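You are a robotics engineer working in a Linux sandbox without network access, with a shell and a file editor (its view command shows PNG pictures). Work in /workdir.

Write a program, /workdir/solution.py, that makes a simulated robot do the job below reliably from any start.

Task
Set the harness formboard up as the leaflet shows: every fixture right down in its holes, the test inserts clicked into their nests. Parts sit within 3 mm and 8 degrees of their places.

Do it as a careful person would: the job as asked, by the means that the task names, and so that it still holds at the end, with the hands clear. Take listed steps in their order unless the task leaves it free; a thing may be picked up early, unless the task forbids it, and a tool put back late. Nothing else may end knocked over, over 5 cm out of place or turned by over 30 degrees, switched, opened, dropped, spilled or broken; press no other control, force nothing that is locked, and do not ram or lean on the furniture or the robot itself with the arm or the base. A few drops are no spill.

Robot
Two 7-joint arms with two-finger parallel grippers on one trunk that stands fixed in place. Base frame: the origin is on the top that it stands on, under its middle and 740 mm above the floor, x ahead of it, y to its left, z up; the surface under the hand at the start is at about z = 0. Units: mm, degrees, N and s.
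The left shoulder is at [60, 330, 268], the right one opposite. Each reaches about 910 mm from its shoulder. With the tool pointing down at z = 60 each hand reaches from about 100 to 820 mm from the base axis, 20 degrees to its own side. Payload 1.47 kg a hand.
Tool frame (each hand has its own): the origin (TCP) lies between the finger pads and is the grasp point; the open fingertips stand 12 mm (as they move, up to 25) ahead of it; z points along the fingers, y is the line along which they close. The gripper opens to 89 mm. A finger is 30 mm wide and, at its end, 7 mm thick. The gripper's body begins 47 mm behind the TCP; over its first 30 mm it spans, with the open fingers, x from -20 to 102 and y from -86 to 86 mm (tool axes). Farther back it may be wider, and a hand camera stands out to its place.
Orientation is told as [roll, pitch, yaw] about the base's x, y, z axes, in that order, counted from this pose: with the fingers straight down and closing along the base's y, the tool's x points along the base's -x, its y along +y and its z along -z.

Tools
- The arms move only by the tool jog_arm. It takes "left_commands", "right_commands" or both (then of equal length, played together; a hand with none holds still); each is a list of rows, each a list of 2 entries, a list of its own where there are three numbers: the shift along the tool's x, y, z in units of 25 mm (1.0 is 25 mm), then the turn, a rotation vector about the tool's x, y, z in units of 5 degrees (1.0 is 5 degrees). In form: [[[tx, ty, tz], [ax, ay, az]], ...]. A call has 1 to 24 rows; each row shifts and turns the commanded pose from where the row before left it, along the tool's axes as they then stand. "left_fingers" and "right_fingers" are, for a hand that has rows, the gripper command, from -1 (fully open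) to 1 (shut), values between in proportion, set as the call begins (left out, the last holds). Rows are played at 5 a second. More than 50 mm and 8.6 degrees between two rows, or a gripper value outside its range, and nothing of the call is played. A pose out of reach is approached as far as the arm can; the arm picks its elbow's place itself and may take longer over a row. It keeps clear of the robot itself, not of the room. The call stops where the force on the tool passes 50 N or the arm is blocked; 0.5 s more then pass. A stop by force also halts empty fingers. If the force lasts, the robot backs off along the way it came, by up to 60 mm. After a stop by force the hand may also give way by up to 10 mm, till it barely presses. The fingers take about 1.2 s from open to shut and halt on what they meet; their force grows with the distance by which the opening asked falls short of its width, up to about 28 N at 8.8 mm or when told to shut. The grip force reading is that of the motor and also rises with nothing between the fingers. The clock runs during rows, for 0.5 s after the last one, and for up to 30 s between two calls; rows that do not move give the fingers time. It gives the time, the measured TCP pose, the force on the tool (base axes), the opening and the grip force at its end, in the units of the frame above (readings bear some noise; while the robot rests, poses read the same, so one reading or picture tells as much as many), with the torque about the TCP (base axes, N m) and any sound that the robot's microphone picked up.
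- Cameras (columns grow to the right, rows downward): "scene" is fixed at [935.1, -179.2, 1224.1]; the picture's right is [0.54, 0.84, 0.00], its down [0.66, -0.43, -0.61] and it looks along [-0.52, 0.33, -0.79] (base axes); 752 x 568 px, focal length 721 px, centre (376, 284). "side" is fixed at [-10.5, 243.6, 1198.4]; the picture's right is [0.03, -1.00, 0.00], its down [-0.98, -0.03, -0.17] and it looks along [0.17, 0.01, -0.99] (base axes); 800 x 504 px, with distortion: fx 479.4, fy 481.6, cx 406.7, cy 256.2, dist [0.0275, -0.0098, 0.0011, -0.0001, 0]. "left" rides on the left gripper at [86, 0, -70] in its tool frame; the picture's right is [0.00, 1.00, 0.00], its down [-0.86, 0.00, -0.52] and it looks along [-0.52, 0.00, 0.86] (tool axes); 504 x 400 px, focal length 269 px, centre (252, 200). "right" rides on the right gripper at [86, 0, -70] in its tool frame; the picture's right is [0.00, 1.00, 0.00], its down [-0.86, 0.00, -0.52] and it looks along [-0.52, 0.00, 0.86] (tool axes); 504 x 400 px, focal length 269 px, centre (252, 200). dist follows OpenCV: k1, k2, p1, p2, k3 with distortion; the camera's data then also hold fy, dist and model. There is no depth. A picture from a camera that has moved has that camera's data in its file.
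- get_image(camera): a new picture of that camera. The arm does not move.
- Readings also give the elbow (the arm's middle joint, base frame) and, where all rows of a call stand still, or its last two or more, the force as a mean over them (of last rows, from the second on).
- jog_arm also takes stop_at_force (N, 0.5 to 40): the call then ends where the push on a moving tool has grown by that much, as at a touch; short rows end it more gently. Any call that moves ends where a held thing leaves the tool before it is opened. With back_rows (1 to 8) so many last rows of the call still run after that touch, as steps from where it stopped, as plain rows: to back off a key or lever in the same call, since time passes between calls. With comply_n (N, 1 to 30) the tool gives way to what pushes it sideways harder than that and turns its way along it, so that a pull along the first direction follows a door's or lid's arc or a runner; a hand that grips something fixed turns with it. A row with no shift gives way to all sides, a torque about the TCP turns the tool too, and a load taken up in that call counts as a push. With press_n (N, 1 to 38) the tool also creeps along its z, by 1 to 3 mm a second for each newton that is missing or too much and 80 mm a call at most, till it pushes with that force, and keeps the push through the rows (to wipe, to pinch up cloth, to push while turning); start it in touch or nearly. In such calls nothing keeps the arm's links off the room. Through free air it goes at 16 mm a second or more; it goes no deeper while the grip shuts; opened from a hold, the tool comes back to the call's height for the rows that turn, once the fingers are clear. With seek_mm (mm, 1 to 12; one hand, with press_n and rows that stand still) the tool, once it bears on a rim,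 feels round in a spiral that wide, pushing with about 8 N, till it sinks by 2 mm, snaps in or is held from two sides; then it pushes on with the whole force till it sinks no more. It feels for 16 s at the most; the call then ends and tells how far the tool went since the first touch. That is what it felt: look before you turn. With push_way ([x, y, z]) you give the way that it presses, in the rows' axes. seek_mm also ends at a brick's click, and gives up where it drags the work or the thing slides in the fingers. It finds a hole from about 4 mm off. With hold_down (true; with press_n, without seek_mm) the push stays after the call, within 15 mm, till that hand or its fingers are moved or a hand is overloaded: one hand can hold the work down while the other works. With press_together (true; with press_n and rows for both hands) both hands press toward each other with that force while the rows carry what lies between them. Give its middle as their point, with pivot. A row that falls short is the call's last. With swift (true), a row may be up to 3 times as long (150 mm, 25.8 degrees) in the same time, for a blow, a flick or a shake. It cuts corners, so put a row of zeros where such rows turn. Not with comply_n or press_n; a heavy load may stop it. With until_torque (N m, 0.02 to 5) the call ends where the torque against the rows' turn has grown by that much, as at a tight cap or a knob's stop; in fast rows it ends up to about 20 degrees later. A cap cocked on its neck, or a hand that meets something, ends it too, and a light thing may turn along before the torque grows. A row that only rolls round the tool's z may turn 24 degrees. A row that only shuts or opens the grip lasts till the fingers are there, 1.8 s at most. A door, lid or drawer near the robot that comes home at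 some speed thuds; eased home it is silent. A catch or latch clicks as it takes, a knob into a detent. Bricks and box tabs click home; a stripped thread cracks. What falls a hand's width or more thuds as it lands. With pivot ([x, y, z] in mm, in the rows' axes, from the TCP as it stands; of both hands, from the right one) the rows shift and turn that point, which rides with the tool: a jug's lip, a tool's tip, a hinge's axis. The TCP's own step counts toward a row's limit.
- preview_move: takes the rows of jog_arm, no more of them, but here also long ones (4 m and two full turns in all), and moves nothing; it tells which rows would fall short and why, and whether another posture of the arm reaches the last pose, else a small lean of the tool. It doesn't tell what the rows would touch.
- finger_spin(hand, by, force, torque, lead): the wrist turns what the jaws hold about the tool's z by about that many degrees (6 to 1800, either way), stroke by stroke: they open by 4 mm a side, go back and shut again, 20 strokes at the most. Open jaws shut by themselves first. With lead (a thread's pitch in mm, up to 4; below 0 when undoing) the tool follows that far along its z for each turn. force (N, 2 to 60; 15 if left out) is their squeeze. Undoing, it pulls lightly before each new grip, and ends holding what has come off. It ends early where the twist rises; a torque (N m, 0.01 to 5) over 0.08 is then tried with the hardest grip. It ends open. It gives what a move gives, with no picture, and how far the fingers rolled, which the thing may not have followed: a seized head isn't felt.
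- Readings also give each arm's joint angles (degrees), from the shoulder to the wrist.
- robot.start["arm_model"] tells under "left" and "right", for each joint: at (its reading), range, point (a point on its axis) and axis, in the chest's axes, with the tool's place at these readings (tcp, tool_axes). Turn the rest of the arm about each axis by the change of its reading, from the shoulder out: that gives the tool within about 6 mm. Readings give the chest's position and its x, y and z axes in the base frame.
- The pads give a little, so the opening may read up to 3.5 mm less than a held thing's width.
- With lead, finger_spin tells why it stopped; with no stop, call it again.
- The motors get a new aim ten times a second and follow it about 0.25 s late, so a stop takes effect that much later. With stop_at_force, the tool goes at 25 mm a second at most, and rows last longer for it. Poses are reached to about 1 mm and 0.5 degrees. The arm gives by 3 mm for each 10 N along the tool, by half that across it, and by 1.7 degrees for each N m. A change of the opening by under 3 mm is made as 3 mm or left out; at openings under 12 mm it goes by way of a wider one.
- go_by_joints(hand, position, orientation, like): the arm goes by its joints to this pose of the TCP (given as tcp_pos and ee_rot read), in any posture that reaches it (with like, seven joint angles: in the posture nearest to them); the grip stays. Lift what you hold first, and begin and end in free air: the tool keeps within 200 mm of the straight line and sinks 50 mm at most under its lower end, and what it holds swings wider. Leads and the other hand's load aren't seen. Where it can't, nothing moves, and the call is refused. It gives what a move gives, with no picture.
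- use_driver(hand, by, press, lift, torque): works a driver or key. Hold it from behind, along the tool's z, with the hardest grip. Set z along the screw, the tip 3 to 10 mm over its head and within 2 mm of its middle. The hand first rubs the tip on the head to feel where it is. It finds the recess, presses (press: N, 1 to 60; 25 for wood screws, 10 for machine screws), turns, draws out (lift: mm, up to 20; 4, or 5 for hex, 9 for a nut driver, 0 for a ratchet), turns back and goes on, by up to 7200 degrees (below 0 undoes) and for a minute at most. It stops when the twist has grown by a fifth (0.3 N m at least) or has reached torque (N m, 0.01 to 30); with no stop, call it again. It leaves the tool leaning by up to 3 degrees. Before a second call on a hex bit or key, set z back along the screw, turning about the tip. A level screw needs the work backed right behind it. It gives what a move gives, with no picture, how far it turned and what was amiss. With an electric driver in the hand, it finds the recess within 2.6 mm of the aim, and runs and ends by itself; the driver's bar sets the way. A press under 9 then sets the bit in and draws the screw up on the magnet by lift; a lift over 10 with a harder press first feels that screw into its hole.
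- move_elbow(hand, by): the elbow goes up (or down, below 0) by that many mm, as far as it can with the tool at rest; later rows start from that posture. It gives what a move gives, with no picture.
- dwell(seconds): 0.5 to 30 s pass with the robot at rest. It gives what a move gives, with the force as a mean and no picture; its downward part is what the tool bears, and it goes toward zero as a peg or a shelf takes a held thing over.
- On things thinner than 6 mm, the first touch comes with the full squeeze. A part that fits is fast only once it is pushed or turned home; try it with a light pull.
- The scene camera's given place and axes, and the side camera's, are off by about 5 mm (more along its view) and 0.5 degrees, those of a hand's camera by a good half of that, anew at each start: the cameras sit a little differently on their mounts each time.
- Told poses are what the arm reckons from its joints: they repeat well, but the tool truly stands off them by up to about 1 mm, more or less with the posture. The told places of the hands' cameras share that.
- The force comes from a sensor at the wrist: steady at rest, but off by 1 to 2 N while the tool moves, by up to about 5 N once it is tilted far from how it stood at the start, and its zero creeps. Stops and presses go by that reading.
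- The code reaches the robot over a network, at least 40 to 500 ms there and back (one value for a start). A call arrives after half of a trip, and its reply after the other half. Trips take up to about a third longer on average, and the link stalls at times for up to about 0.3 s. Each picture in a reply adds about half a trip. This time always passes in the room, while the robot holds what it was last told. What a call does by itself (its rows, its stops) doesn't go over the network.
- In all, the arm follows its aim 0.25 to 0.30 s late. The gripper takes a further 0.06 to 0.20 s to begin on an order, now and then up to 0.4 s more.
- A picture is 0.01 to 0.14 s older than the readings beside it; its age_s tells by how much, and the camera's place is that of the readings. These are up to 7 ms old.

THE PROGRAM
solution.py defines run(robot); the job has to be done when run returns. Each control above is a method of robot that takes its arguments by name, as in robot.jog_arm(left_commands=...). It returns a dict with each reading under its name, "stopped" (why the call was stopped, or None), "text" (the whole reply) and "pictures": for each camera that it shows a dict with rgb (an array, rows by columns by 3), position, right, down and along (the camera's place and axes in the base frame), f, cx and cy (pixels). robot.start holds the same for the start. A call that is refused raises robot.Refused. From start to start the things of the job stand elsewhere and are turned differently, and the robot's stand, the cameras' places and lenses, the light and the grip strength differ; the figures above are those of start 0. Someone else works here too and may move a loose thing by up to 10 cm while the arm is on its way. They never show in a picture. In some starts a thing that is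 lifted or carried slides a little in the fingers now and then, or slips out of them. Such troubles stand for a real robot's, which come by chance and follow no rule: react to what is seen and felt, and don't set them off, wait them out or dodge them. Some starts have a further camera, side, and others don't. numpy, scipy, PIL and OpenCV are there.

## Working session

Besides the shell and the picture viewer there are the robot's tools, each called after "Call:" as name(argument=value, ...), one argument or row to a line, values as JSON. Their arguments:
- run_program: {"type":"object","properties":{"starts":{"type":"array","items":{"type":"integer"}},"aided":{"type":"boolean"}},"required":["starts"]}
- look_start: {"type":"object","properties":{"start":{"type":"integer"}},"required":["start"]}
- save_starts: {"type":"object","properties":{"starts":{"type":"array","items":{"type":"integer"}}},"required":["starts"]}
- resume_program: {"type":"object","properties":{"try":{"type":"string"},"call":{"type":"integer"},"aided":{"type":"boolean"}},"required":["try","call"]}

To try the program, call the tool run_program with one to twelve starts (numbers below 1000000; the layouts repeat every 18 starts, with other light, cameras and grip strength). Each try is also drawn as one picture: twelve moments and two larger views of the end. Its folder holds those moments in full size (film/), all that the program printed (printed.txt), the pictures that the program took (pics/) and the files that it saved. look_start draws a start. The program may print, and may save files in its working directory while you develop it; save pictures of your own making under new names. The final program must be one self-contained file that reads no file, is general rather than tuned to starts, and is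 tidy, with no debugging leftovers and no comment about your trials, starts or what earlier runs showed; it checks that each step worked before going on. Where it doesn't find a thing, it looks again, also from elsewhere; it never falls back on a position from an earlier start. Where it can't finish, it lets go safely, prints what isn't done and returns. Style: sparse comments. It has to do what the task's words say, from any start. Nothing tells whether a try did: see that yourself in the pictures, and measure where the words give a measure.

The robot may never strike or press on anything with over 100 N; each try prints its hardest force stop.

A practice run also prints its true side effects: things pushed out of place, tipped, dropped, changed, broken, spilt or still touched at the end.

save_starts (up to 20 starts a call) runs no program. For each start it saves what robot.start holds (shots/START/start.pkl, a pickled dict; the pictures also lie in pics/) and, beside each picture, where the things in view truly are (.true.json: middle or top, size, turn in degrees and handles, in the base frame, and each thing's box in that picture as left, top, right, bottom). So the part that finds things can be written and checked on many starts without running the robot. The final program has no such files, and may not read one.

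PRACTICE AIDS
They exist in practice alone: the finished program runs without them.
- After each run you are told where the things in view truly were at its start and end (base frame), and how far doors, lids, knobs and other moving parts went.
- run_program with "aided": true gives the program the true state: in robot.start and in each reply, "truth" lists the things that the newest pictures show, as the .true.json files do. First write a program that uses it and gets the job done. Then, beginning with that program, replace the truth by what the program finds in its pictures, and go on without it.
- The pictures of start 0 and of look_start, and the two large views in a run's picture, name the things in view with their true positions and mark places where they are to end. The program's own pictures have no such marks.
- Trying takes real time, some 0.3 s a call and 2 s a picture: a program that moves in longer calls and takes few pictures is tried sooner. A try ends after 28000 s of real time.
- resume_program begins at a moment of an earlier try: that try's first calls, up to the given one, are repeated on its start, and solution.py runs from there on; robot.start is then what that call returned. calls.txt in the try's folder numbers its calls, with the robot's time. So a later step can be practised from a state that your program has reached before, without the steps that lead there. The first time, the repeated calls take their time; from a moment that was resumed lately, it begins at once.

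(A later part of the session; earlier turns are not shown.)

```bash
cd /workdir && cat dev/src/a_geom.py dev/src/b_models.py dev/src/c_vision.py
```

```text
"""Sets up the harness formboard: nests, inserts, posts, sleeves, orange forks, blue forks."""
import functools
import itertools
from collections import namedtuple

import cv2
import numpy as np
from numpy.lib.stride_tricks import sliding_window_view
from scipy import ndimage
from scipy.optimize import least_squares, linear_sum_assignment
from scipy.sparse.csgraph import dijkstra
from scipy.spatial import ConvexHull
from scipy.spatial.transform import Rotation

# ---------------------------------------------------------------- geometry (mm, degrees)

X, Y, Z = np.eye(3)
DOWN = np.diag([-1.0, 1.0, -1.0])
HANDS = ("left", "right")


def unit(v):
    v = np.asarray(v, float)
    return v / np.maximum(np.linalg.norm(v, axis=-1, keepdims=True), 1e-9)


def rot(axis, angle=1.0):
    return Rotation.from_rotvec(np.asarray(axis, float) * angle, degrees=True).as_matrix()


def rotvec(R):
    return Rotation.from_matrix(R).as_rotvec(degrees=True)


def pose(p=(0, 0, 0), R=None):
    T = np.eye(4)
    T[:3, 3] = p
    if R is not None:
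        T[:3, :3] = R
    return T


def inv(T):
    return pose(-T[:3, 3] @ T[:3, :3], T[:3, :3].T)


def apply(T, points):
    return np.asarray(points, float) @ T[:3, :3].T + T[:3, 3]


def shifted(T, by):
    T = T.copy()
    T[..., :3, 3] += by
    return T


def gap(A, B):
    """Distance and angle between two poses."""
    return np.linalg.norm(A[:3, 3] - B[:3, 3]), np.linalg.norm(rotvec(A[:3, :3].T @ B[:3, :3]))


def blend(A, B, s):
    turn = rotvec(A[:3, :3].T @ B[:3, :3])
    return pose(A[:3, 3] + s * (B[:3, 3] - A[:3, 3]), A[:3, :3] @ rot(turn, s))


def align(a, b):
    """The shortest rotation that takes direction a to b."""
    axis = np.cross(a, b)
    if np.linalg.norm(axis) < 1e-8:
        axis = np.cross(a, [0.31, 0.53, 0.79])
    return rot(unit(axis), angle_between(a, b))


def angle_between(a, b):
    return np.degrees(np.arccos(np.clip(unit(a) @ unit(b), -1, 1)))


def grid(*axes):
    return np.array(list(itertools.product(*axes)), float)


def all_poses(places, turns):
    return np.array([pose(p, R) for p in places for R in turns])


def note(*things):
    print(*(np.round(t, 1) if isinstance(t, np.ndarray) else t for t in things), flush=True)


# ---------------------------------------------------------------- shapes

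def block(x, y, z, chamfer=0.0):
    """Corners of a box from its (low, high) ranges; a single number is a half size."""
    box = np.array([(-s, s) if np.isscalar(s) else s for s in (x, y, z)], float)
    inner = box + [chamfer, -chamfer]
    return np.unique(np.vstack([grid(*np.where(np.eye(3)[k, :, None], box, inner)) for k in range(3)]), axis=0)


def ring(r, z, x=0.0, y=0.0, sides=16):
    a = np.arange(sides) * 2 * np.pi / sides
    return np.c_[x + r * np.cos(a), y + r * np.sin(a), np.full(sides, z)]


def lathe(profile, x=0.0, y=0.0, sides=16):
    return np.vstack([ring(r, z, x, y, sides) for r, z in profile])


def prism(outline, y):
    return np.array([(x, side, z) for x, z in outline for side in y], float)


def frame(x, y, z):
    return np.array([[x[0], y[0], z], [x[1], y[0], z], [x[1], y[1], z], [x[0], y[1], z]], float)


def stripe(a, b, width, z):
    side = unit([a[1] - b[1], b[0] - a[0]]) * width / 2
    return [np.c_[np.array([a, b]) + s * side, [z, z]] for s in (1, -1)]


def sphere_points(n):
    z, a = 1 - (2 * np.arange(n) + 1) / n, np.arange(n) * np.pi * (3 - 5 ** 0.5)
    return np.c_[np.sqrt(1 - z * z) * np.cos(a), np.sqrt(1 - z * z) * np.sin(a), z]


DIRECTIONS = sphere_points(300)


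class Shape:
    """Convex pieces (the first `painted` bear the colour) and drawn marks, sampled for matching with pictures."""

    def __init__(self, pieces, marks=(), painted=None, spacing=1.5, detail=64, bold=1.0):
        self.pieces, self.painted, self.detail = pieces, pieces[:painted], detail
        planes, self.starts, edges, self.solids = [], [], [], []
        for vertices in pieces:
            hull = ConvexHull(vertices)
            _, first, face = np.unique(hull.equations.round(4) + 0.0, axis=0, return_index=True, return_inverse=True)
            self.starts.append(len(planes))
            face = face.ravel() + len(planes)
            planes += list(hull.equations[first])
            for i, neighbours in enumerate(hull.neighbors):
                for k, j in enumerate(neighbours):
                    if face[i] < face[j]:
                        a, b = vertices[np.delete(hull.simplices[i], k)]
                        bend = angle_between(planes[face[i]][:3], planes[face[j]][:3])
                        edges.append((a, b, face[i], face[j], 0.4 * (bend > 70) + 0.15 * (bend > 40)))
            low, high = vertices.min(0), vertices.max(0)
            middle, half = (low + high) / 2, (high - low) / 2
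            turned = np.hypot(*(vertices - middle)[:, :2].T).max() < 1.02 * half[0]
            self.solids.append((middle, half, turned))
        self.planes = np.array(planes)
        for line in marks:
            face = int(np.abs(np.c_[line, np.ones(len(line))] @ self.planes.T).max(0).argmin())
            pairs = zip(line, np.roll(line, -1, 0)) if len(line) > 2 else [line]
            edges += [(a, b, face, face, bold) for a, b in pairs]
        samples = []
        for a, b, f, g, crease in edges:
            length = np.linalg.norm(b - a)
            n = max(1, round(length / spacing))
            samples += [[*(a + (b - a) * (i + 0.5) / n), *unit(b - a), f, g, crease, length / n / spacing]
                        for i in range(n)]
        samples = np.array(samples)
        self.points, self.tangents, self.faces = samples[:, :3], samples[:, 3:6], samples[:, 6:8].astype(int)
        self.creases, self.lengths = samples[:, 8], samples[:, 9]
        self.vertices = np.vstack(pieces)
        self.radius = np.linalg.norm(self.vertices, axis=1).max()
        self.low, self.high = self.vertices.min(0), self.vertices.max(0)
        self.sketches = {}

    def hides(self, points, eye, shrink=0.15):
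        """Which of the points (own frame) this shape hides from the eye."""
        near = points @ self.planes[:, :3].T + self.planes[:, 3] + shrink
        far = self.planes[:, :3] @ eye + self.planes[:, 3] + shrink
        t = near / np.where(near == far, 1e-9, near - far)
        enter = np.where(near > 0, np.where(far > 0, 9, t), 0)
        leave = np.where((near <= 0) & (far > 0), t, 1)
        return (np.maximum.reduceat(enter, self.starts, 1) < np.minimum.reduceat(leave, self.starts, 1)).any(1)

    def outline(self, eye):
        """Indices and weights of the edge samples that the eye (own frame) sees."""
        front = (self.planes[:, :3] @ eye + self.planes[:, 3] > 0)[self.faces].sum(1)
        weight = np.where(front == 1, 1.0, (front == 2) * self.creases) * self.lengths
        index = np.flatnonzero(weight)
        index = index[~self.hides(self.points[index], eye)]
        return index, weight[index]

    def sketch(self, direction):
        """A fixed number of evenly spread edge samples as seen from one of DIRECTIONS."""
        if direction not in self.sketches:
            index, weight = self.outline(DIRECTIONS[direction] * 7 * self.radius)
            share = np.cumsum(weight) / weight.sum()
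            self.sketches[direction] = index[np.searchsorted(share, (np.arange(self.detail) + 0.5) / self.detail)]
        return self.sketches[direction]

    def distance(self, points):
        """Distance from points (own frame) to the boxes and cylinders round the pieces."""
        best = np.full(len(points), np.inf)
        for middle, half, turned in self.solids:
            d = np.abs(points - middle)
            d = np.c_[np.hypot(d[:, 0], d[:, 1]), d[:, 2]] - half[1:] if turned else d - half
            best = np.minimum(best, np.sqrt((np.maximum(d, 0) ** 2).sum(1)) + np.minimum(d.max(1), 0))
        return best


class Stand(Shape):
    """A shape of slanted pieces, whose distance goes by its faces."""

    def distance(self, points):
        return np.maximum.reduceat(points @ self.planes[:, :3].T + self.planes[:, 3], self.starts, 1).min(1)


def fork_shape(span):
    base = block(8, span + 6, (-19.5, -5.5), 1.45)
    caps = [lathe([(2.7, 23.7), (4, 25.6), (4, 29.5), (2.1, 31.5)], 0, y, 12) for y in (-span, span)]
    prongs = [lathe([(2.5, -6), (2.5, 24)], 0, y, 12) for y in (-span, span)]
    pins = [lathe([(2.2, -31.5), (2.9, -30.3), (2.9, -19)], 0, y, 12) for y in (-span, span)]
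    return Shape([base, *caps, *prongs, *pins], painted=3)


NEST = Shape([block(24, 20, (-4, 16)), lathe([(3.2, -16), (3.9, -14.8), (3.9, -3)], 13.5, 0, 12),
              lathe([(1.8, -16), (2.4, -14.8), (2.4, -3)], -13.5, 0, 12)],
             [frame((-6.5, 16.5), (-14.5, 14.5), 16)], painted=1)
INSERT = Shape([block(11, 14, 15, 0.6)], [frame((-9.4, 9.4), (-12.5, 12.5), 15)])
POST = Shape([lathe([(9.5, -17), (9.5, -8), (8.5, -7)], sides=20), lathe([(5, -8), (5, 26.5), (3, 29)]),
              lathe([(3.2, -29), (3.9, -27.8), (3.9, -16)], sides=12)], painted=2)
SLEEVE = Shape([lathe([(13.4, s * 13), (13.4, s * 11), (11.2, s * 9.5)], sides=24) for s in (-1, 1)]
               + [lathe([(11.2, -12), (11.2, 12)], sides=24)], [ring(5.3, 13), ring(5.3, -13)])
WIDE_FORK, NARROW_FORK = fork_shape(13), fork_shape(9)

BOARD_TOP, RACK_TOP = 28.0, 16.0
PINS = {NEST: [(13.5, 0, 8.3), (-13.5, 0, 5.3)], POST: [(0, 0, 8.3)],
        WIDE_FORK: [(0, 13, 6.2), (0, -13, 6.2)], NARROW_FORK: [(0, 9, 6.2), (0, -9, 6.2)]}
# The leaflet's plan in the board's frame, in its order: part, place, turn.
PLAN = [("red nest", (0, 200, 32), 90), ("green nest", (75, -203, 32), -90), ("yellow nest", (-75, -203, 32), -90),
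        ("insert", (0, 205, 52), 90), ("insert", (75, -208, 52), -90), ("insert", (-75, -208, 52), -90),
        ("post", (54, -92, 45), 0), ("post", (-54, -92, 45), 0),
        ("sleeve", (54, -92, 51), 0), ("sleeve", (-54, -92, 51), 0),
        ("orange fork", (0, 125, 47.5), 90), ("orange fork", (0, 60, 47.5), 90),
        ("blue fork", (35.5, -35, 47.5), -51.7), ("blue fork", (-35.5, -35, 47.5), 51.7),
        ("blue fork", (75, -140, 47.5), 90), ("blue fork", (-75, -140, 47.5), 90)]
SHAPES = {"red nest": NEST, "green nest": NEST, "yellow nest": NEST, "insert": INSERT, "post": POST,
          "sleeve": SLEEVE, "orange fork": WIDE_FORK, "blue fork": NARROW_FORK}


def board_shape():
    marks = stripe((0, 14), (0, 176), 8.6, BOARD_TOP)
    for x in (-75, 75):
        marks += stripe((0.08 * x, 2.4), (x, -85), 5, BOARD_TOP) + stripe((x, -86), (x, -178), 5, BOARD_TOP)
    for name, place, turn in PLAN:
        for x, y, bore in PINS.get(SHAPES[name], ()):
            marks.append(ring(bore / 2, BOARD_TOP, *(place + rot(Z, turn) @ [x, y, 0])[:2], 10))
    slabs = [block(115.2, 240.4, (20, BOARD_TOP)), block(115, 240, (0, 20))]
    return Shape(slabs, marks, spacing=3, detail=300, bold=3)


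BOARD = board_shape()
RACK = Shape([block(115, 85, (0, RACK_TOP))], spacing=4, detail=100)
LEAFLET = Stand([prism([(-96.5, 2), (-93, 0), (58, 263), (54.5, 265)], (-210, 210)), block(96.5, 210, (0, 2))]
                + [prism([(-90, 2), (85, 2), (22, 200)], (y - 2, y + 2)) for y in (-125, 125)], spacing=6, detail=200)
COLUMN = Shape([lathe([(63, 0), (63, 12)]), lathe([(50, 0), (50, 230)]), block((-100, -40), 25, (0, 45))], spacing=50)
MAST = Stand([lathe([(48, 0), (48, 45), (40, 85)]), block((-115, 52), 26, (70, 125), 8),
              np.vstack([ring(20, 100, -12), ring(20, 1000, -226)])], spacing=50)
FINGER = Shape([block(15, (0, 7), (-42, 0)), block(9, (0, 14), (-42, -11)), block(9, (0, 22), (-60, -36))], spacing=50)


# ---------------------------------------------------------------- pictures

def sample(image, uv):
    uv = np.ascontiguousarray(uv, np.float32)
    return cv2.remap(image, uv, None, cv2.INTER_LINEAR, borderMode=cv2.BORDER_REPLICATE)


def in_sight(eye, points, things, spheres=np.zeros((0, 4))):
    length, ray = np.linalg.norm(points - eye, axis=1), unit(points - eye)
    along = np.clip(ray @ (spheres[:, :3] - eye).T, 0, length[:, None])
    aside = ((spheres[:, :3] - eye) ** 2).sum(1) - 2 * along * (ray @ (spheres[:, :3] - eye).T) + along ** 2
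    ok = (aside > spheres[:, 3] ** 2).all(1)
    for shape, T in things:
        local = inv(T)
        start, way = apply(local, eye), ray @ T[:3, :3]
        t = (np.array([shape.low, shape.high]) - start)[:, None] / np.where(way == 0, 1e-9, way)
        near = ok & (np.maximum(t.min(0).max(1), 0) < np.minimum(t.max(0).min(1), length))
        if near.any():
            ok[near] = ~shape.hides(apply(local, points[near]), start)
    return ok


# Ranges of hue, of richness (saturation, raised for bright pixels), of saturation and of brightness.
PAINTS = {"red nest": [(-14, 9), (0.62, 2), (0, 2), (0.15, 2)], "green nest": [(110, 146), (0.58, 2), (0, 2), (0.12, 2)],
          "yellow nest": [(33, 66), (0.76, 2), (0, 2), (0.2, 2)], "orange fork": [(9, 30), (0.8, 2), (0, 2), (0.3, 2)],
          "blue fork": [(200, 250), (0.55, 2), (0.3, 2), (0.15, 2)], "insert": [(-99, 400), (0, 2), (-1, 0.17), (0.5, 2)],
          "post": [(-99, 400), (0, 2), (-1, 0.11), (0.3, 2)], "sleeve": [(-99, 400), (-1, 2), (-1, 0.14), (-1, 0.33)]}
PALE = ("insert", "post")


class View:
    """A picture with its camera's pose and the shapes and spheres that may stand in the way."""

    def __init__(self, picture, T, blockers=(), spheres=np.zeros((0, 4)), slack=0.5):
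        self.rgb = np.asarray(picture["rgb"])[..., :3]
        self.T, self.f, self.slack = T, picture["f"], slack
        self.centre = np.array([picture["cx"], picture["cy"]]) - 0.5
        self.size = np.array(self.rgb.shape[1::-1])
        self.blockers, self.spheres, self.paints = list(blockers), spheres, {}
        self.tone = cv2.GaussianBlur(np.sqrt(self.rgb.astype(np.float32) + 12) * 16, (0, 0), 0.6)

    def paint(self, kind):
        """Where the picture has the colour of a kind of part."""
        if kind not in self.paints:
            smooth = cv2.GaussianBlur(self.rgb, (0, 0), 0.8) / np.float32(255)
            h, s, v = cv2.split(cv2.cvtColor(smooth, cv2.COLOR_RGB2HSV))
            channels = ((h + 30) % 360 - 30, s + 0.3 * v, s * v / (v + 0.04), v)
            self.paints[kind] = np.all([(c > low) & (c < high) for c, (low, high) in zip(channels, PAINTS[kind])], 0)
        return self.paints[kind]

    def cover(self, pieces, T):
        """Where the picture would show convex pieces."""
        mask = np.zeros(self.rgb.shape[:2], np.uint8)
        for piece in pieces:
            corners = np.rint(np.clip(self.project(apply(T, piece)), -2000, 2000) * 16).astype(np.int32)
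            cv2.fillConvexPoly(mask, cv2.convexHull(corners), 1, shift=4)
        return mask

    @property
    def eye(self):
        return self.T[:3, 3]

    def project(self, points):
        local = (points - self.eye) @ self.T[:3, :3]
        return local[..., :2] * (self.f / np.maximum(local[..., 2:], 1.0)) + self.centre

    def lift(self, uv, point):
        """The points that the pixels show at the depth of a point."""
        rays = np.c_[(uv - self.centre) / self.f, np.ones(len(uv))]
        return apply(self.T, rays * self.f / self.scale(point))

    def scale(self, point):
        """Pixels to the millimetre at a point."""
        return self.f / max((point - self.eye) @ self.T[:3, 2], 1.0)

    def shows(self, points, others=()):
        uv = self.project(points)
        ok = ((uv > 4) & (uv < self.size - 5)).all(1)
        ok[ok] = in_sight(self.eye, points[ok], [*self.blockers, *others], self.spheres)
        return ok

    def edges(self, shape, T, others=()):
        """The shape's visible edge samples: own-frame points, pixels, picture normals and weights."""
        index, weight = shape.outline(apply(inv(T), self.eye))
        points = apply(T, shape.points[index])
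        ok = self.shows(points, others)
        index, weight, points = index[ok], weight[ok], points[ok]
        uv = self.project(points)
        along = self.project(points + shape.tangents[index] @ T[:3, :3].T) - uv
        scale = np.linalg.norm(along, axis=1)
        weight = weight * np.minimum(1, scale * np.linalg.norm(points - self.eye, axis=1) / self.f)
        return shape.points[index], uv, unit(along)[:, ::-1] * [1, -1], weight

    def snap(self, uv, normals, reach):
        """Offset along each normal to the likeliest picture edge, and that edge's strength (0 to 1)."""
        steps = np.arange(-np.ceil(reach) - 1.5, np.ceil(reach) + 1.6, 0.5)
        line = uv[:, None] + steps[:, None] * normals[:, None]
        side = normals[:, None, ::-1] * [1, -1]
        a, b, c = (sample(self.tone, line + s * side) for s in (-1, 0, 1))
        mean = (a + b + c) / 3
        across = np.linalg.norm(mean[:, 2:] - mean[:, :-2], axis=2)
        clean = across - 0.5 * np.linalg.norm(a - c, axis=2)[:, 1:-1]
        left, mid, right = across[:, :-2], across[:, 1:-1], across[:, 2:]
        strength = np.clip((clean[:, 1:-1] - 3) / 14, 0, None) * ((mid >= left) & (mid > right))
        best = (np.sqrt(strength) * np.exp(-(steps[2:-2] / reach) ** 2)).argmax(1)
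        rows = np.arange(len(uv))
        left, mid, right = left[rows, best], mid[rows, best], right[rows, best]
        fine = np.clip(0.25 * (left - right) / np.minimum(left - 2 * mid + right, -1e-6), -0.25, 0.25)
        return steps[2:-2][best] + fine, np.minimum(strength[rows, best], 1)

    def responses(self, point, half, cell, others):
        """Edge strength in eight directions on a grid of cells (pixels wide) round a point, and the cells in sight."""
        fine = int(np.ceil(cell))
        steps = (np.arange((2 * half + 1) * fine) - (fine - 1) / 2 - half * fine) * cell / fine
        uv = self.project(point) + np.stack(np.meshgrid(steps, steps), 2)
        gy, gx = (sample(self.tone, uv + d) - sample(self.tone, uv - d) for d in ([0, 0.7], [0.7, 0]))
        across = np.stack([np.linalg.norm(gx * np.cos(a) + gy * np.sin(a), axis=2)
                           for a in np.arange(8) * np.pi / 8], 2).astype(np.float32)
        strength = np.clip((across - 1.5 * np.roll(across, 4, 2) - 4) / 16, 0, 1)
        strength = cv2.GaussianBlur(cv2.dilate(strength, np.ones((fine | 1, fine | 1))), (0, 0), 0.6 * fine)
        strength = strength[fine // 2::fine, fine // 2::fine]
        uv = uv[fine // 2::fine, fine // 2::fine]
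        visible = self.shows(self.lift(uv.reshape(-1, 2), point), others).reshape(uv.shape[:2])
        return strength - 0.4 * strength.mean(2, keepdims=True), visible


def search(shape, views, poses, offsets, tolerance, others=()):
    """How well the pictures' edges fit the shape in each of the poses, shifted by each of the offsets."""
    turns, places = poses[:, :3, :3], poses[:, :3, 3]
    centre = places.mean(0)
    scores = np.zeros((len(poses), len(offsets)), np.float32)
    for view in views:
        cell = max(1.0, tolerance * view.scale(centre))
        shifts = np.rint((view.project(centre + offsets) - view.project(centre)) / cell).astype(int)
        reach = np.abs(shifts).max()
        seen = ((view.eye - places)[:, None] @ turns)[:, 0] @ DIRECTIONS.T
        index = np.array([shape.sketch(k) for k in seen.argmax(1)])
        points = places[:, None] + shape.points[index] @ turns.transpose(0, 2, 1)
        uv = view.project(points)
        along = view.project(points + shape.tangents[index] @ turns.transpose(0, 2, 1)) - uv
        bins = np.rint(np.arctan2(along[..., 0], -along[..., 1]) * 8 / np.pi).astype(int) % 8
        cells = np.rint(np.clip((uv - view.project(centre)) / cell, -110, 110)).astype(int)
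        half = np.abs(cells).max() + reach
        strength, visible = view.responses(centre, half, cell, others)
        strength[~visible] = 0.15
        windows = sliding_window_view(strength.transpose(2, 0, 1).copy(), (2 * reach + 1,) * 2, (1, 2))
        cells += half - reach
        maps = sum(windows[bins[:, k], cells[:, k, 1], cells[:, k, 0]] for k in range(shape.detail))
        scores += maps[:, shifts[:, 1] + reach, shifts[:, 0] + reach] / shape.detail / len(views)
    return scores


def refine(shape, T, views, others=(), prior=None, reaches=(5, 4, 3, 2, 2, 1.5, 1.5)):
    """Fits the pose to picture edges. prior = (pose, axes, six sigmas along and about these axes).

    Returns the pose and the share of its edges that the pictures bear out."""
    home, axes, sigmas = prior or (T, np.eye(3), (8, 8, 8, 15, 15, 15))
    stiff = np.kron(np.eye(2), axes).T / np.array(sigmas, float)[:, None]
    shifts, support = np.zeros((len(views), 3)), 0.0
    firm = np.repeat([view.slack ** -2 for view in views], 3)
    for reach in reaches:
        H, g = np.diag(np.r_[np.zeros(6), firm] + 0.01), np.r_[np.zeros(6), -firm * shifts.ravel()]
        H[:6, :6] += stiff.T @ stiff
        g[:6] = stiff.T @ stiff @ np.r_[home[:3, 3] - T[:3, 3], rotvec(home[:3, :3] @ T[:3, :3].T)]
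        found = total = 0.0
        for k, view in enumerate(views):
            seen = shifted(T, shifts[k])
            points, uv, normals, weight = view.edges(shape, seen, others)
            if len(uv) < 3:
                continue
            offset, strength = view.snap(uv, normals, reach)
            world = apply(seen, points)
            local = (world - view.eye) @ view.T[:3, :3]
            pull = np.c_[normals, -np.sum(normals * local[:, :2], 1) / local[:, 2]] * view.f / local[:, 2:]
            pull = pull @ view.T[:3, :3].T
            J = np.zeros((len(uv), len(g)))
            J[:, :3], J[:, 3:6] = pull, np.radians(np.cross(world - seen[:3, 3], pull))
            J[:, 6 + 3 * k:9 + 3 * k] = pull
            w = 2 * weight * strength / (1 + (offset / (0.35 * reach)) ** 2)
            H += J.T @ (J * w[:, None])
            g += J.T @ (w * offset)
            found += np.sum(weight * strength * np.exp(-(offset / 1.2) ** 2))
            total += weight.sum()
        step = np.linalg.solve(H, g)
        T = pose(T[:3, 3] + step[:3], rot(step[3:6]) @ T[:3, :3])
        shifts += step[6:].reshape(-1, 3)
        support = found / max(total, 12)
    return T, support
```

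```bash
cd /workdir && cat dev/src/d_kin.py dev/src/e_find.py dev/src/f_parts.py
```

```text
# ---------------------------------------------------------------- the arms' build

# Spheres (link, x, y, z, radius) round the right arm as it points straight up, from its shoulder.
LINKS = np.array([
    (0, 0, 0, -50, 52), (0, 0, 0, 0, 55), (0, 0, 70, 0, 58), (1, 0, 75, 55, 52), (1, 0, 65, 105, 52),
    (1, 0, 0, 110, 52), (1, 0, 0, 165, 50), (1, 0, 0, 220, 50), (2, 25, 0, 270, 52), (2, 53, 15, 293, 52),
    (3, 53, -60, 293, 52), (3, 20, -65, 350, 50), (3, -15, -50, 400, 52), (3, -25, 0, 410, 48), (3, -25, 0, 465, 48),
    (4, -25, -35, 515, 42), (4, -25, -68, 570, 36), (4, -25, -62, 636, 40),
    (5, -25, 10, 636, 52), (5, -95, 0, 640, 48), (5, -101, 0, 700, 48), (5, -101, 0, 750, 44)], float)
UPPER_ARM, WRIST = slice(0, 7), slice(15, None)
PALM = np.array([(0, -28, -72, 25), (0, 0, -72, 25), (0, 28, -72, 25), (0, -22, -102, 34), (0, 22, -102, 34),
                 (0, -14, -135, 40), (0, 14, -135, 40), (-42, 0, -104, 25),
                 (92, 0, -87, 22), (68, 0, -103, 18), (50, 0, -115, 18)], float)
PAD = np.vstack([grid((-15, -7.5, 0, 7.5, 15), (0, 7), [0], [0]),
                 grid((-11.5, -4, 4, 11.5), [3.5], (-5, -12, -20, -29, -38), [3.5]),
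                 grid((-4, 4), [8.5], (-15, -24, -33), [5]), [(0, 11, -46, 12)]])
FULL_OPENING = 88.8


def tip_reach(opening):
    """How far the fingertips stand ahead of the TCP."""
    return np.sqrt(55 ** 2 - (opening / 2 - 8.93) ** 2) - 30


def finger_spheres(opening):
    one = PAD + [0, opening / 2, tip_reach(opening), 0]
    elbow = np.array([0, 43 + 0.39 * opening, -47 - 0.27 * opening, 11])
    one = np.vstack([one, (one[-1] + elbow) / 2, elbow])
    return np.vstack([one, one * [1, -1, 1, 1]])


def finger_shapes(T, opening):
    return [(FINGER, T @ pose(R=rot(Z, turn)) @ pose([0, opening / 2, tip_reach(opening)])) for turn in (0, 180)]


def carry(T, spheres):
    """Spheres (x, y, z, radius) taken along by each of the poses."""
    centres = spheres[:, :3] @ T[:, :3, :3].transpose(0, 2, 1) + T[:, None, :3, 3]
    return np.concatenate([centres, np.broadcast_to(spheres[:, 3:], (*centres.shape[:2], 1))], 2)


def sphere_gap(a, b):
    d = np.linalg.norm(a[..., :, None, :3] - b[..., None, :, :3], axis=-1)
    return (d - a[..., :, None, 3] - b[..., None, :, 3]).min((-1, -2))


class Kinematics:
    """Batched forward and inverse kinematics from the robot's own arm model."""

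    def __init__(self, model, chest):
        self.low, self.high = np.array(model["range"], float).T
        tool = Rotation.from_matrix(np.array(model["tool_axes"]).T).as_matrix()
        self.tool = chest @ pose(model["tcp"], tool)
        self.points, self.axes = apply(chest, model["point"]), unit(np.array(model["axis"]) @ chest[:3, :3].T)
        self.tool, self.points, self.axes = (a[0] for a in self.forward(-np.array(model["at"], float))[:3])
        self.shoulder = self.points[0]
        self.sense, self.side = np.sign(self.axes[0, 2]), np.sign(self.shoulder[1])

    def forward(self, q):
        """Tool poses, joint points, joint axes and the links' motions for rows of joint angles."""
        a = np.radians(np.atleast_2d(q))
        links = np.tile(np.eye(4), (len(a), 7, 1, 1))
        R, p, points, axes = links[:, 0, :3, :3].copy(), np.zeros((len(a), 3)), [], []
        for j, (point, axis) in enumerate(zip(self.points, self.axes)):
            points.append(R @ point + p)
            axes.append(R @ axis)
            K = np.array([[0, -axis[2], axis[1]], [axis[2], 0, -axis[0]], [-axis[1], axis[0], 0]])
            R = R @ (np.eye(3) + np.sin(a[:, j, None, None]) * K + (1 - np.cos(a[:, j, None, None])) * (K @ K))
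            p = points[-1] - R @ point
            links[:, j, :3, :3], links[:, j, :3, 3] = R, p
        return links[:, 6] @ self.tool, np.stack(points, 1), np.stack(axes, 1), links

    def spheres(self, q):
        """Tool poses and the spheres round the links."""
        T, _, _, links = self.forward(q)
        links, rest = links[:, LINKS[:, 0].astype(int)], self.shoulder + LINKS[:, 1:4] * [1, -self.side, 1]
        centres = np.einsum("nkij,kj->nki", links[..., :3, :3], rest) + links[..., :3, 3]
        return T, np.concatenate([centres, np.broadcast_to(LINKS[:, 4:], (len(T), len(LINKS), 1))], 2)

    def solve(self, targets, q, rounds=36, margin=7):
        """Joint angles near the seeds q, and whether they reach the targets."""
        q = np.array(q, float)
        rest, low, high = q.copy(), self.low + margin, self.high - margin
        for i in range(rounds + 1):
            T, points, axes, _ = self.forward(q)
            shift = targets[:, :3, 3] - T[:, :3, 3]
            turn = Rotation.from_matrix(targets[:, :3, :3] @ T[:, :3, :3].transpose(0, 2, 1)).as_rotvec()
            if i == rounds:
                return q, (np.linalg.norm(shift, axis=1) < 1.5) & (np.linalg.norm(turn, axis=1) < 0.01)
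            J = np.concatenate([np.cross(axes, T[:, None, :3, 3] - points) / 300, axes], 2).transpose(0, 2, 1)
            error = np.c_[shift / 300, turn]
            pull = np.radians(rest - q) * [0, 0, 0.4, 0, 0, 0, 0] * (i < rounds - 8)
            free = np.ones_like(q)
            for _ in range(2):
                Jf = J * free[:, None]
                want = error - np.einsum("nij,nj->ni", Jf, pull)
                gain = np.linalg.solve(Jf @ Jf.transpose(0, 2, 1) + 2e-3 * np.eye(6), want[..., None])[..., 0]
                step = np.degrees(np.einsum("nij,ni->nj", Jf, gain) + pull * free)
                free = free * ~(((q <= low) & (step < 0)) | ((q >= high) & (step > 0)))
            step *= np.minimum(1, 20 / np.maximum(np.abs(step).max(1, keepdims=True), 1e-9))
            q = np.clip(q + step, low, high)

    def postures(self, targets):
        """An elbow-up posture for each target pose, and whether it reaches."""
        wrist = targets[:, :3, 3] - 250 * targets[:, :3, 2] - self.shoulder
        reach = np.hypot(wrist[:, 0], wrist[:, 1])
        q = np.zeros((len(targets), 7))
        q[:, 0] = self.sense * np.degrees(np.arctan2(wrist[:, 1], wrist[:, 0]))
        for j, values in ((1, (-55, -25, 5, 50)), (3, (165, 145, 115, 45)), (5, (70, 62, 60, 85))):
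            q[:, j] = np.interp(reach, (150, 300, 480, 700), values)
        T, _, axes, _ = self.forward(q)
        x, want = T[:, :3, 0], targets[:, :3, 0]
        q[:, 6] = np.degrees(np.arctan2(np.sum(np.cross(x, want) * axes[:, 6], 1), np.sum(x * want, 1)))
        q, ok = self.solve(targets, np.clip(q, self.low + 8, self.high - 8))
        again = ~ok & (np.abs(q[:, 6]) > 160)
        if again.any():
            q[again], ok[again] = self.solve(targets[again], q[again] * [1, 1, 1, 1, 1, 1, -1])
        return q, ok & (q[:, 1] > -80) & (np.abs(q[:, 2]) < 60) & (np.abs(q[:, 4]) < 130)


# ---------------------------------------------------------------- finding the furniture

def flat_prior(T, spread, turn, level=0.1):
    return T, np.eye(3), (spread, spread, level, level / 4, level / 4, turn)


def find_flat(shape, views, centre, span, yaws, others=()):
    """The best fit of an upright thing within the span (x, y) of the centre."""
    places = centre + grid(*[np.arange(-s, s + 1, 20) for s in span], [0])
    poses = all_poses(places, [rot(Z, yaw) for yaw in yaws])
    offsets = grid((-7, 0, 7), (-7, 0, 7), [0])
    scores = search(shape, views, poses, offsets, 8, others)
    fits = []
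    for k in np.argsort(-scores.max(1))[:3]:
        T = shifted(poses[k], offsets[scores[k].argmax()])
        fits.append(refine(shape, T, views, others, flat_prior(T, 20, 4), (8, 6, 5, 4, 3, 2, 2, 1.5)))
    return max(fits, key=lambda fit: fit[1])


def spot_board(view, guess, span):
    """The board's pose in one picture, searched within the span of a guess."""
    steps = np.arange(-span, span + 1, 3.0)
    poses = all_poses(guess[:3, 3] + grid(steps, steps, steps[np.abs(steps) < 7]), [guess[:3, :3]])
    order = np.argsort(-search(BOARD, [view], poses, np.zeros((1, 3)), 2)[:, 0])
    fits = [refine(BOARD, T, [view], prior=(T, np.eye(3), (5, 5, 5, 1, 1, 1))) for T in poses[order[:4]]]
    return max(fits, key=lambda fit: fit[1])


def fit_mount(tools, views, boards, mount, board):
    """The camera's true place on the hand and the board's pose, from where each view saw the board.

    Also returns each view's misfit in pixels."""
    spots = grid(np.linspace(-100, 100, 5), np.linspace(-230, 230, 11), [BOARD_TOP])
    seen = [spots[view.shows(apply(B, spots))] for view, B in zip(views, boards)]

    def poses(p):
        return mount @ pose(p[:3], rot(p[3:6])), board @ pose(p[6:9], rot(p[9:]))

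    def errors(p):
        M, B = poses(p)
        for T, view, found, points in zip(tools, views, boards, seen):
            local = apply(inv(T @ M) @ B, points)
            uv = local[:, :2] * view.f / local[:, 2:] + view.centre
            yield (uv - view.project(apply(found, points))).ravel() / len(points) ** 0.5

    def misfit(p):
        B = poses(p)[1]
        robust = [e / (1 + e @ e) ** 0.25 for e in errors(p)]
        return np.concatenate([p[:3] * 0.05, p[3:6] * 0.4, [B[2, 3] * 0.4], B[2, :2] * 200, *robust])

    best = least_squares(misfit, np.zeros(12)).x
    return *poses(best), np.array([np.linalg.norm(e) for e in errors(best)])


def calibrate_camera(tools, views, mount, board):
    """Fits the mount and the board; the views take the new mount. Returns them and which views agree."""
    told, fits = mount, [(None, 0)] * len(views)
    for span in (12, 0, 0):
        for k, view in enumerate(views):
            carried = None if fits[k][0] is None else (tools[k] @ mount @ inv(view.T) @ fits[k][0], fits[k][1])
            view.T, view.slack = tools[k] @ mount, 0.01
            fits[k] = max(filter(None, [spot_board(view, board, span), carried]), key=lambda fit: fit[1])
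        good = np.flatnonzero([fit > 0.6 for _, fit in fits])
        if len(good) < 4:
            return told, board, []
        chosen = [[items[k] for k in good] for items in (tools, views, [T for T, _ in fits])]
        mount, board, errors = fit_mount(*chosen, told, board)
    for view, T in zip(views, tools):
        view.T, view.slack = T @ mount, 0.5
    return mount, board, [views[k] for k in good[errors < 1.2]]


# ---------------------------------------------------------------- finding the parts

OPEN_END = 0.19
RESTING = {NEST: [Z], INSERT: [X, Y, Z], POST: [Z], SLEEVE: [Z, X], WIDE_FORK: [Z, X], NARROW_FORK: [Z, X]}


def spins(shape):
    """The turns about its own z after which a shape looks different."""
    return np.arange(0, {NEST: 360, POST: 1, SLEEVE: 1}.get(shape, 180), 15)


def orientations(shape):
    """Orientations to try: first those that lie square on a level top, then all others."""
    square = [rot(Z, yaw) @ align(up, Z) for up in RESTING[shape]
              for yaw in (range(0, 360, 8) if up is not Z else np.arange(0, spins(shape)[-1] + 8, 8))]
    axes = sphere_points(200 if len(spins(shape)) > 1 else 500)
    axes = axes[axes[:, 2] > 0] if shape in (INSERT, SLEEVE) else axes
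    return np.array(square + [align(Z, axis) @ rot(Z, spin) for axis in axes for spin in spins(shape)]), len(square)


ORIENTATIONS = {shape: orientations(shape) for shape in RESTING}


def guesses(shape, views, centre, span, things, count=10):
    """Unlike poses near the centre in which the shape fits the pictures' edges best."""
    turns, square = ORIENTATIONS[shape]
    steps = np.arange(-span, span + 1, 2.0)
    offsets = grid(steps, steps, steps)
    scores = search(shape, views, all_poses([centre], turns), offsets, 2, things)
    lowest = centre[2] + (turns[:, 2] @ shape.vertices.T).min(1)
    scores[lowest[:, None] + offsets[:, 2] < -3] = -1
    best, scores = scores.argmax(1), scores.max(1)
    scores[:square] += 0.04
    found = []
    for k in np.argsort(-scores)[:150]:
        T = pose(centre + offsets[best[k]], turns[k])
        if len(found) < count and all(np.linalg.norm(T[:3, 3] - U[:3, 3]) > 5 or gap(T, U)[1] > 25 for U in found):
            found.append(T)
    return found


def paint_share(kind, T, views, things):
    """How much of the part's painted faces has its colour in the pictures."""
    shape, hit, total = SHAPES[kind], 0.0, 20.0
    for view in views:
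        rows, columns = np.nonzero(cv2.erode(view.cover(shape.painted, T), np.ones((2, 2), np.uint8)))
        ok = view.shows(view.lift(np.c_[columns, rows], T[:3, 3] + unit(view.eye - T[:3, 3]) * 10), things)
        hit, total = hit + view.paint(kind)[rows[ok], columns[ok]].sum(), total + ok.sum()
    return hit / total


def footing(shape, T, things):
    """How far the part hovers over what could bear it; below zero it would cut into that."""
    body = apply(T, np.vstack(shape.painted if T[2, 2] > 0.99 else shape.pieces))
    lowest = min(body[:, 2].min(), *(other.distance(apply(inv(U), body)).min() for other, U in things))
    return lowest if lowest < 0 else max(0, lowest - 12 * (shape in PINS and T[2, 2] > 0.99))


def fit_part(kind, views, centre, span, things):
    """The likeliest pose of a part near the centre, and how well it fits (about 0.4 to 1 for a true one)."""
    shape, fits = SHAPES[kind], []
    for T in guesses(shape, views, centre, span, things):
        T, support = refine(shape, T, views, things)
        odd = np.clip((abs(footing(shape, T, things)) - 2.5) / 12, 0, 0.5)
        fits.append((T, support * min(1, 0.4 + 1.5 * paint_share(kind, T, views, things)) - odd))
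    return max(fits, key=lambda fit: fit[1])


class Chart:
    """A map of the bench from above that gathers where the pictures show each kind's colour."""
    CELL = 4.0

    def __init__(self, centre, span, things):
        axes = [np.arange(c - s, c + s + 1, self.CELL) for c, s in zip(centre, span)]
        self.size, self.things = tuple(map(len, axes)), things
        self.points = grid(*axes, [0])
        for shape, T in things:
            if shape in (BOARD, RACK):
                self.points[(np.abs(apply(inv(T), self.points))[:, :2] < shape.high[:2]).all(1), 2] = shape.high[2]
        self.points[:, 2] += 15
        self.seen = np.zeros(len(self.points))
        self.votes = {kind: np.zeros((2, len(self.points))) for kind in SHAPES}

    def add(self, view):
        index = np.flatnonzero(view.shows(self.points, self.things))
        ray = self.points[index] - view.eye
        behind = self.points[index] + ray * 13 / np.abs(ray[:, 2:])
        free = view.shows(behind, [thing for thing in self.things if thing[0] not in (BOARD, RACK)])
        index, ray, behind = index[free], ray[free], behind[free]
        weight = np.minimum(1, 330 / np.linalg.norm(ray, axis=1)) ** 3
        dark = in_sight(view.eye, behind + ray * 5 / np.abs(ray[:, 2:]), [t for t in self.things if t[0] is BOARD])
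        columns, rows = np.rint(view.project(self.points[index])).astype(int).T
        self.seen[index] += weight
        for kind, votes in self.votes.items():
            share = weight * (dark if kind in PALE else 1)
            votes[:, index] += [share * view.paint(kind)[rows, columns], share]

    def peaks(self, kind):
        """Places, likeliest first, where the kind's colour stands out in a patch of its size."""
        hit, total = self.votes[kind].reshape(2, *self.size)
        size = {NEST: 11, INSERT: 8, SLEEVE: 7}.get(SHAPES[kind], 5) / self.CELL
        share = hit / (total + 0.08)
        score = ndimage.gaussian_filter(share, size) - ndimage.gaussian_filter(share, 2.2 * size)
        index = np.flatnonzero((score == ndimage.maximum_filter(score, 9)) & (score > 0.04))
        index = index[np.argsort(-score.ravel()[index])]
        return self.points[index]

    def next_target(self, interest, blur):
        """The middle of the least seen stretch; interest in it fades."""
        need = ndimage.gaussian_filter((interest * np.exp(-self.seen)).reshape(self.size), blur / self.CELL, mode="constant")
        target = self.points[(need.ravel() * (interest > 0)).argmax()]
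        interest *= 1 - 0.6 * np.exp(-np.sum((self.points - target) ** 2, 1) / (2 * blur) ** 2)
        return target


def squared(shape, T, views, things):
    """The pose set square on a level top, where the pictures bear that out."""
    up = T[2, :3]
    axis = np.sign(up) * (np.abs(up) == np.abs(up).max())
    if shape is SLEEVE and abs(up[2]) < 0.5:
        axis = unit(up * [1, 1, 0])
    level = pose(T[:3, 3], align(T[:3, :3] @ axis, Z) @ T[:3, :3])
    tops = np.array([0, RACK_TOP, BOARD_TOP, RACK_TOP - 12 if shape in PINS and axis[2] > 0 else 0])
    rise = min(tops - apply(level, shape.vertices)[:, 2].min(), key=abs)
    if angle_between(up, axis) > 4.5 or abs(rise) > 3.5:
        return T
    level = shifted(level, Z * rise)
    level, support = refine(shape, level, views, things, flat_prior(level, 5, 10, 0.3), (3, 2, 1.5, 1.5))
    return level if support > refine(shape, T, views, things, reaches=[1.5])[1] - 0.12 else T


def openness(T, face, views, things):
    """How much an insert's face (own-frame normal) looks like the open end with its pins; None if it is not in sight."""
    a, b = np.diag(INSERT.high)[face == 0]
    across = grid(*[np.linspace(-0.68, 0.68, 16)] * 2)
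    points, ramp = apply(T, face * INSERT.high + across @ [a, b]), np.c_[np.ones(len(across)), across]
    values = []
    for view in views:
        facing = unit(view.eye - points.mean(0)) @ T[:3, :3] @ face
        if facing > 0.4 and view.scale(T[:3, 3]) > 0.75 and view.shows(points, things).mean() > 0.9:
            patch = sample(view.rgb, view.project(points)[None])[0].astype(float)
            grey, gold = patch.mean(1), (patch[:, 0] - patch[:, 2]) / (patch[:, 0] + 20)
            grain = (grey - ramp @ np.linalg.lstsq(ramp, grey, rcond=None)[0]).std() / (grey.mean() + 20)
            values.append(grain + np.ptp(np.percentile(gold, (20, 90))))
    return np.mean(values) if values else None


class Part:
    def __init__(self, kind, T, fit):
        self.kind, self.shape, self.T, self.fit = kind, SHAPES[kind], T, fit
        self.slot, self.failures, self.mishandled = None, 0, False

    @property
    def place(self):
        return self.T[:3, 3]

    def overlaps(self, other):
        inner = apply(inv(other.T) @ self.T, self.shape.points)
        return np.linalg.norm(self.place - other.place) < 12 or (other.shape.distance(inner) < -1).mean() > 0.1
```

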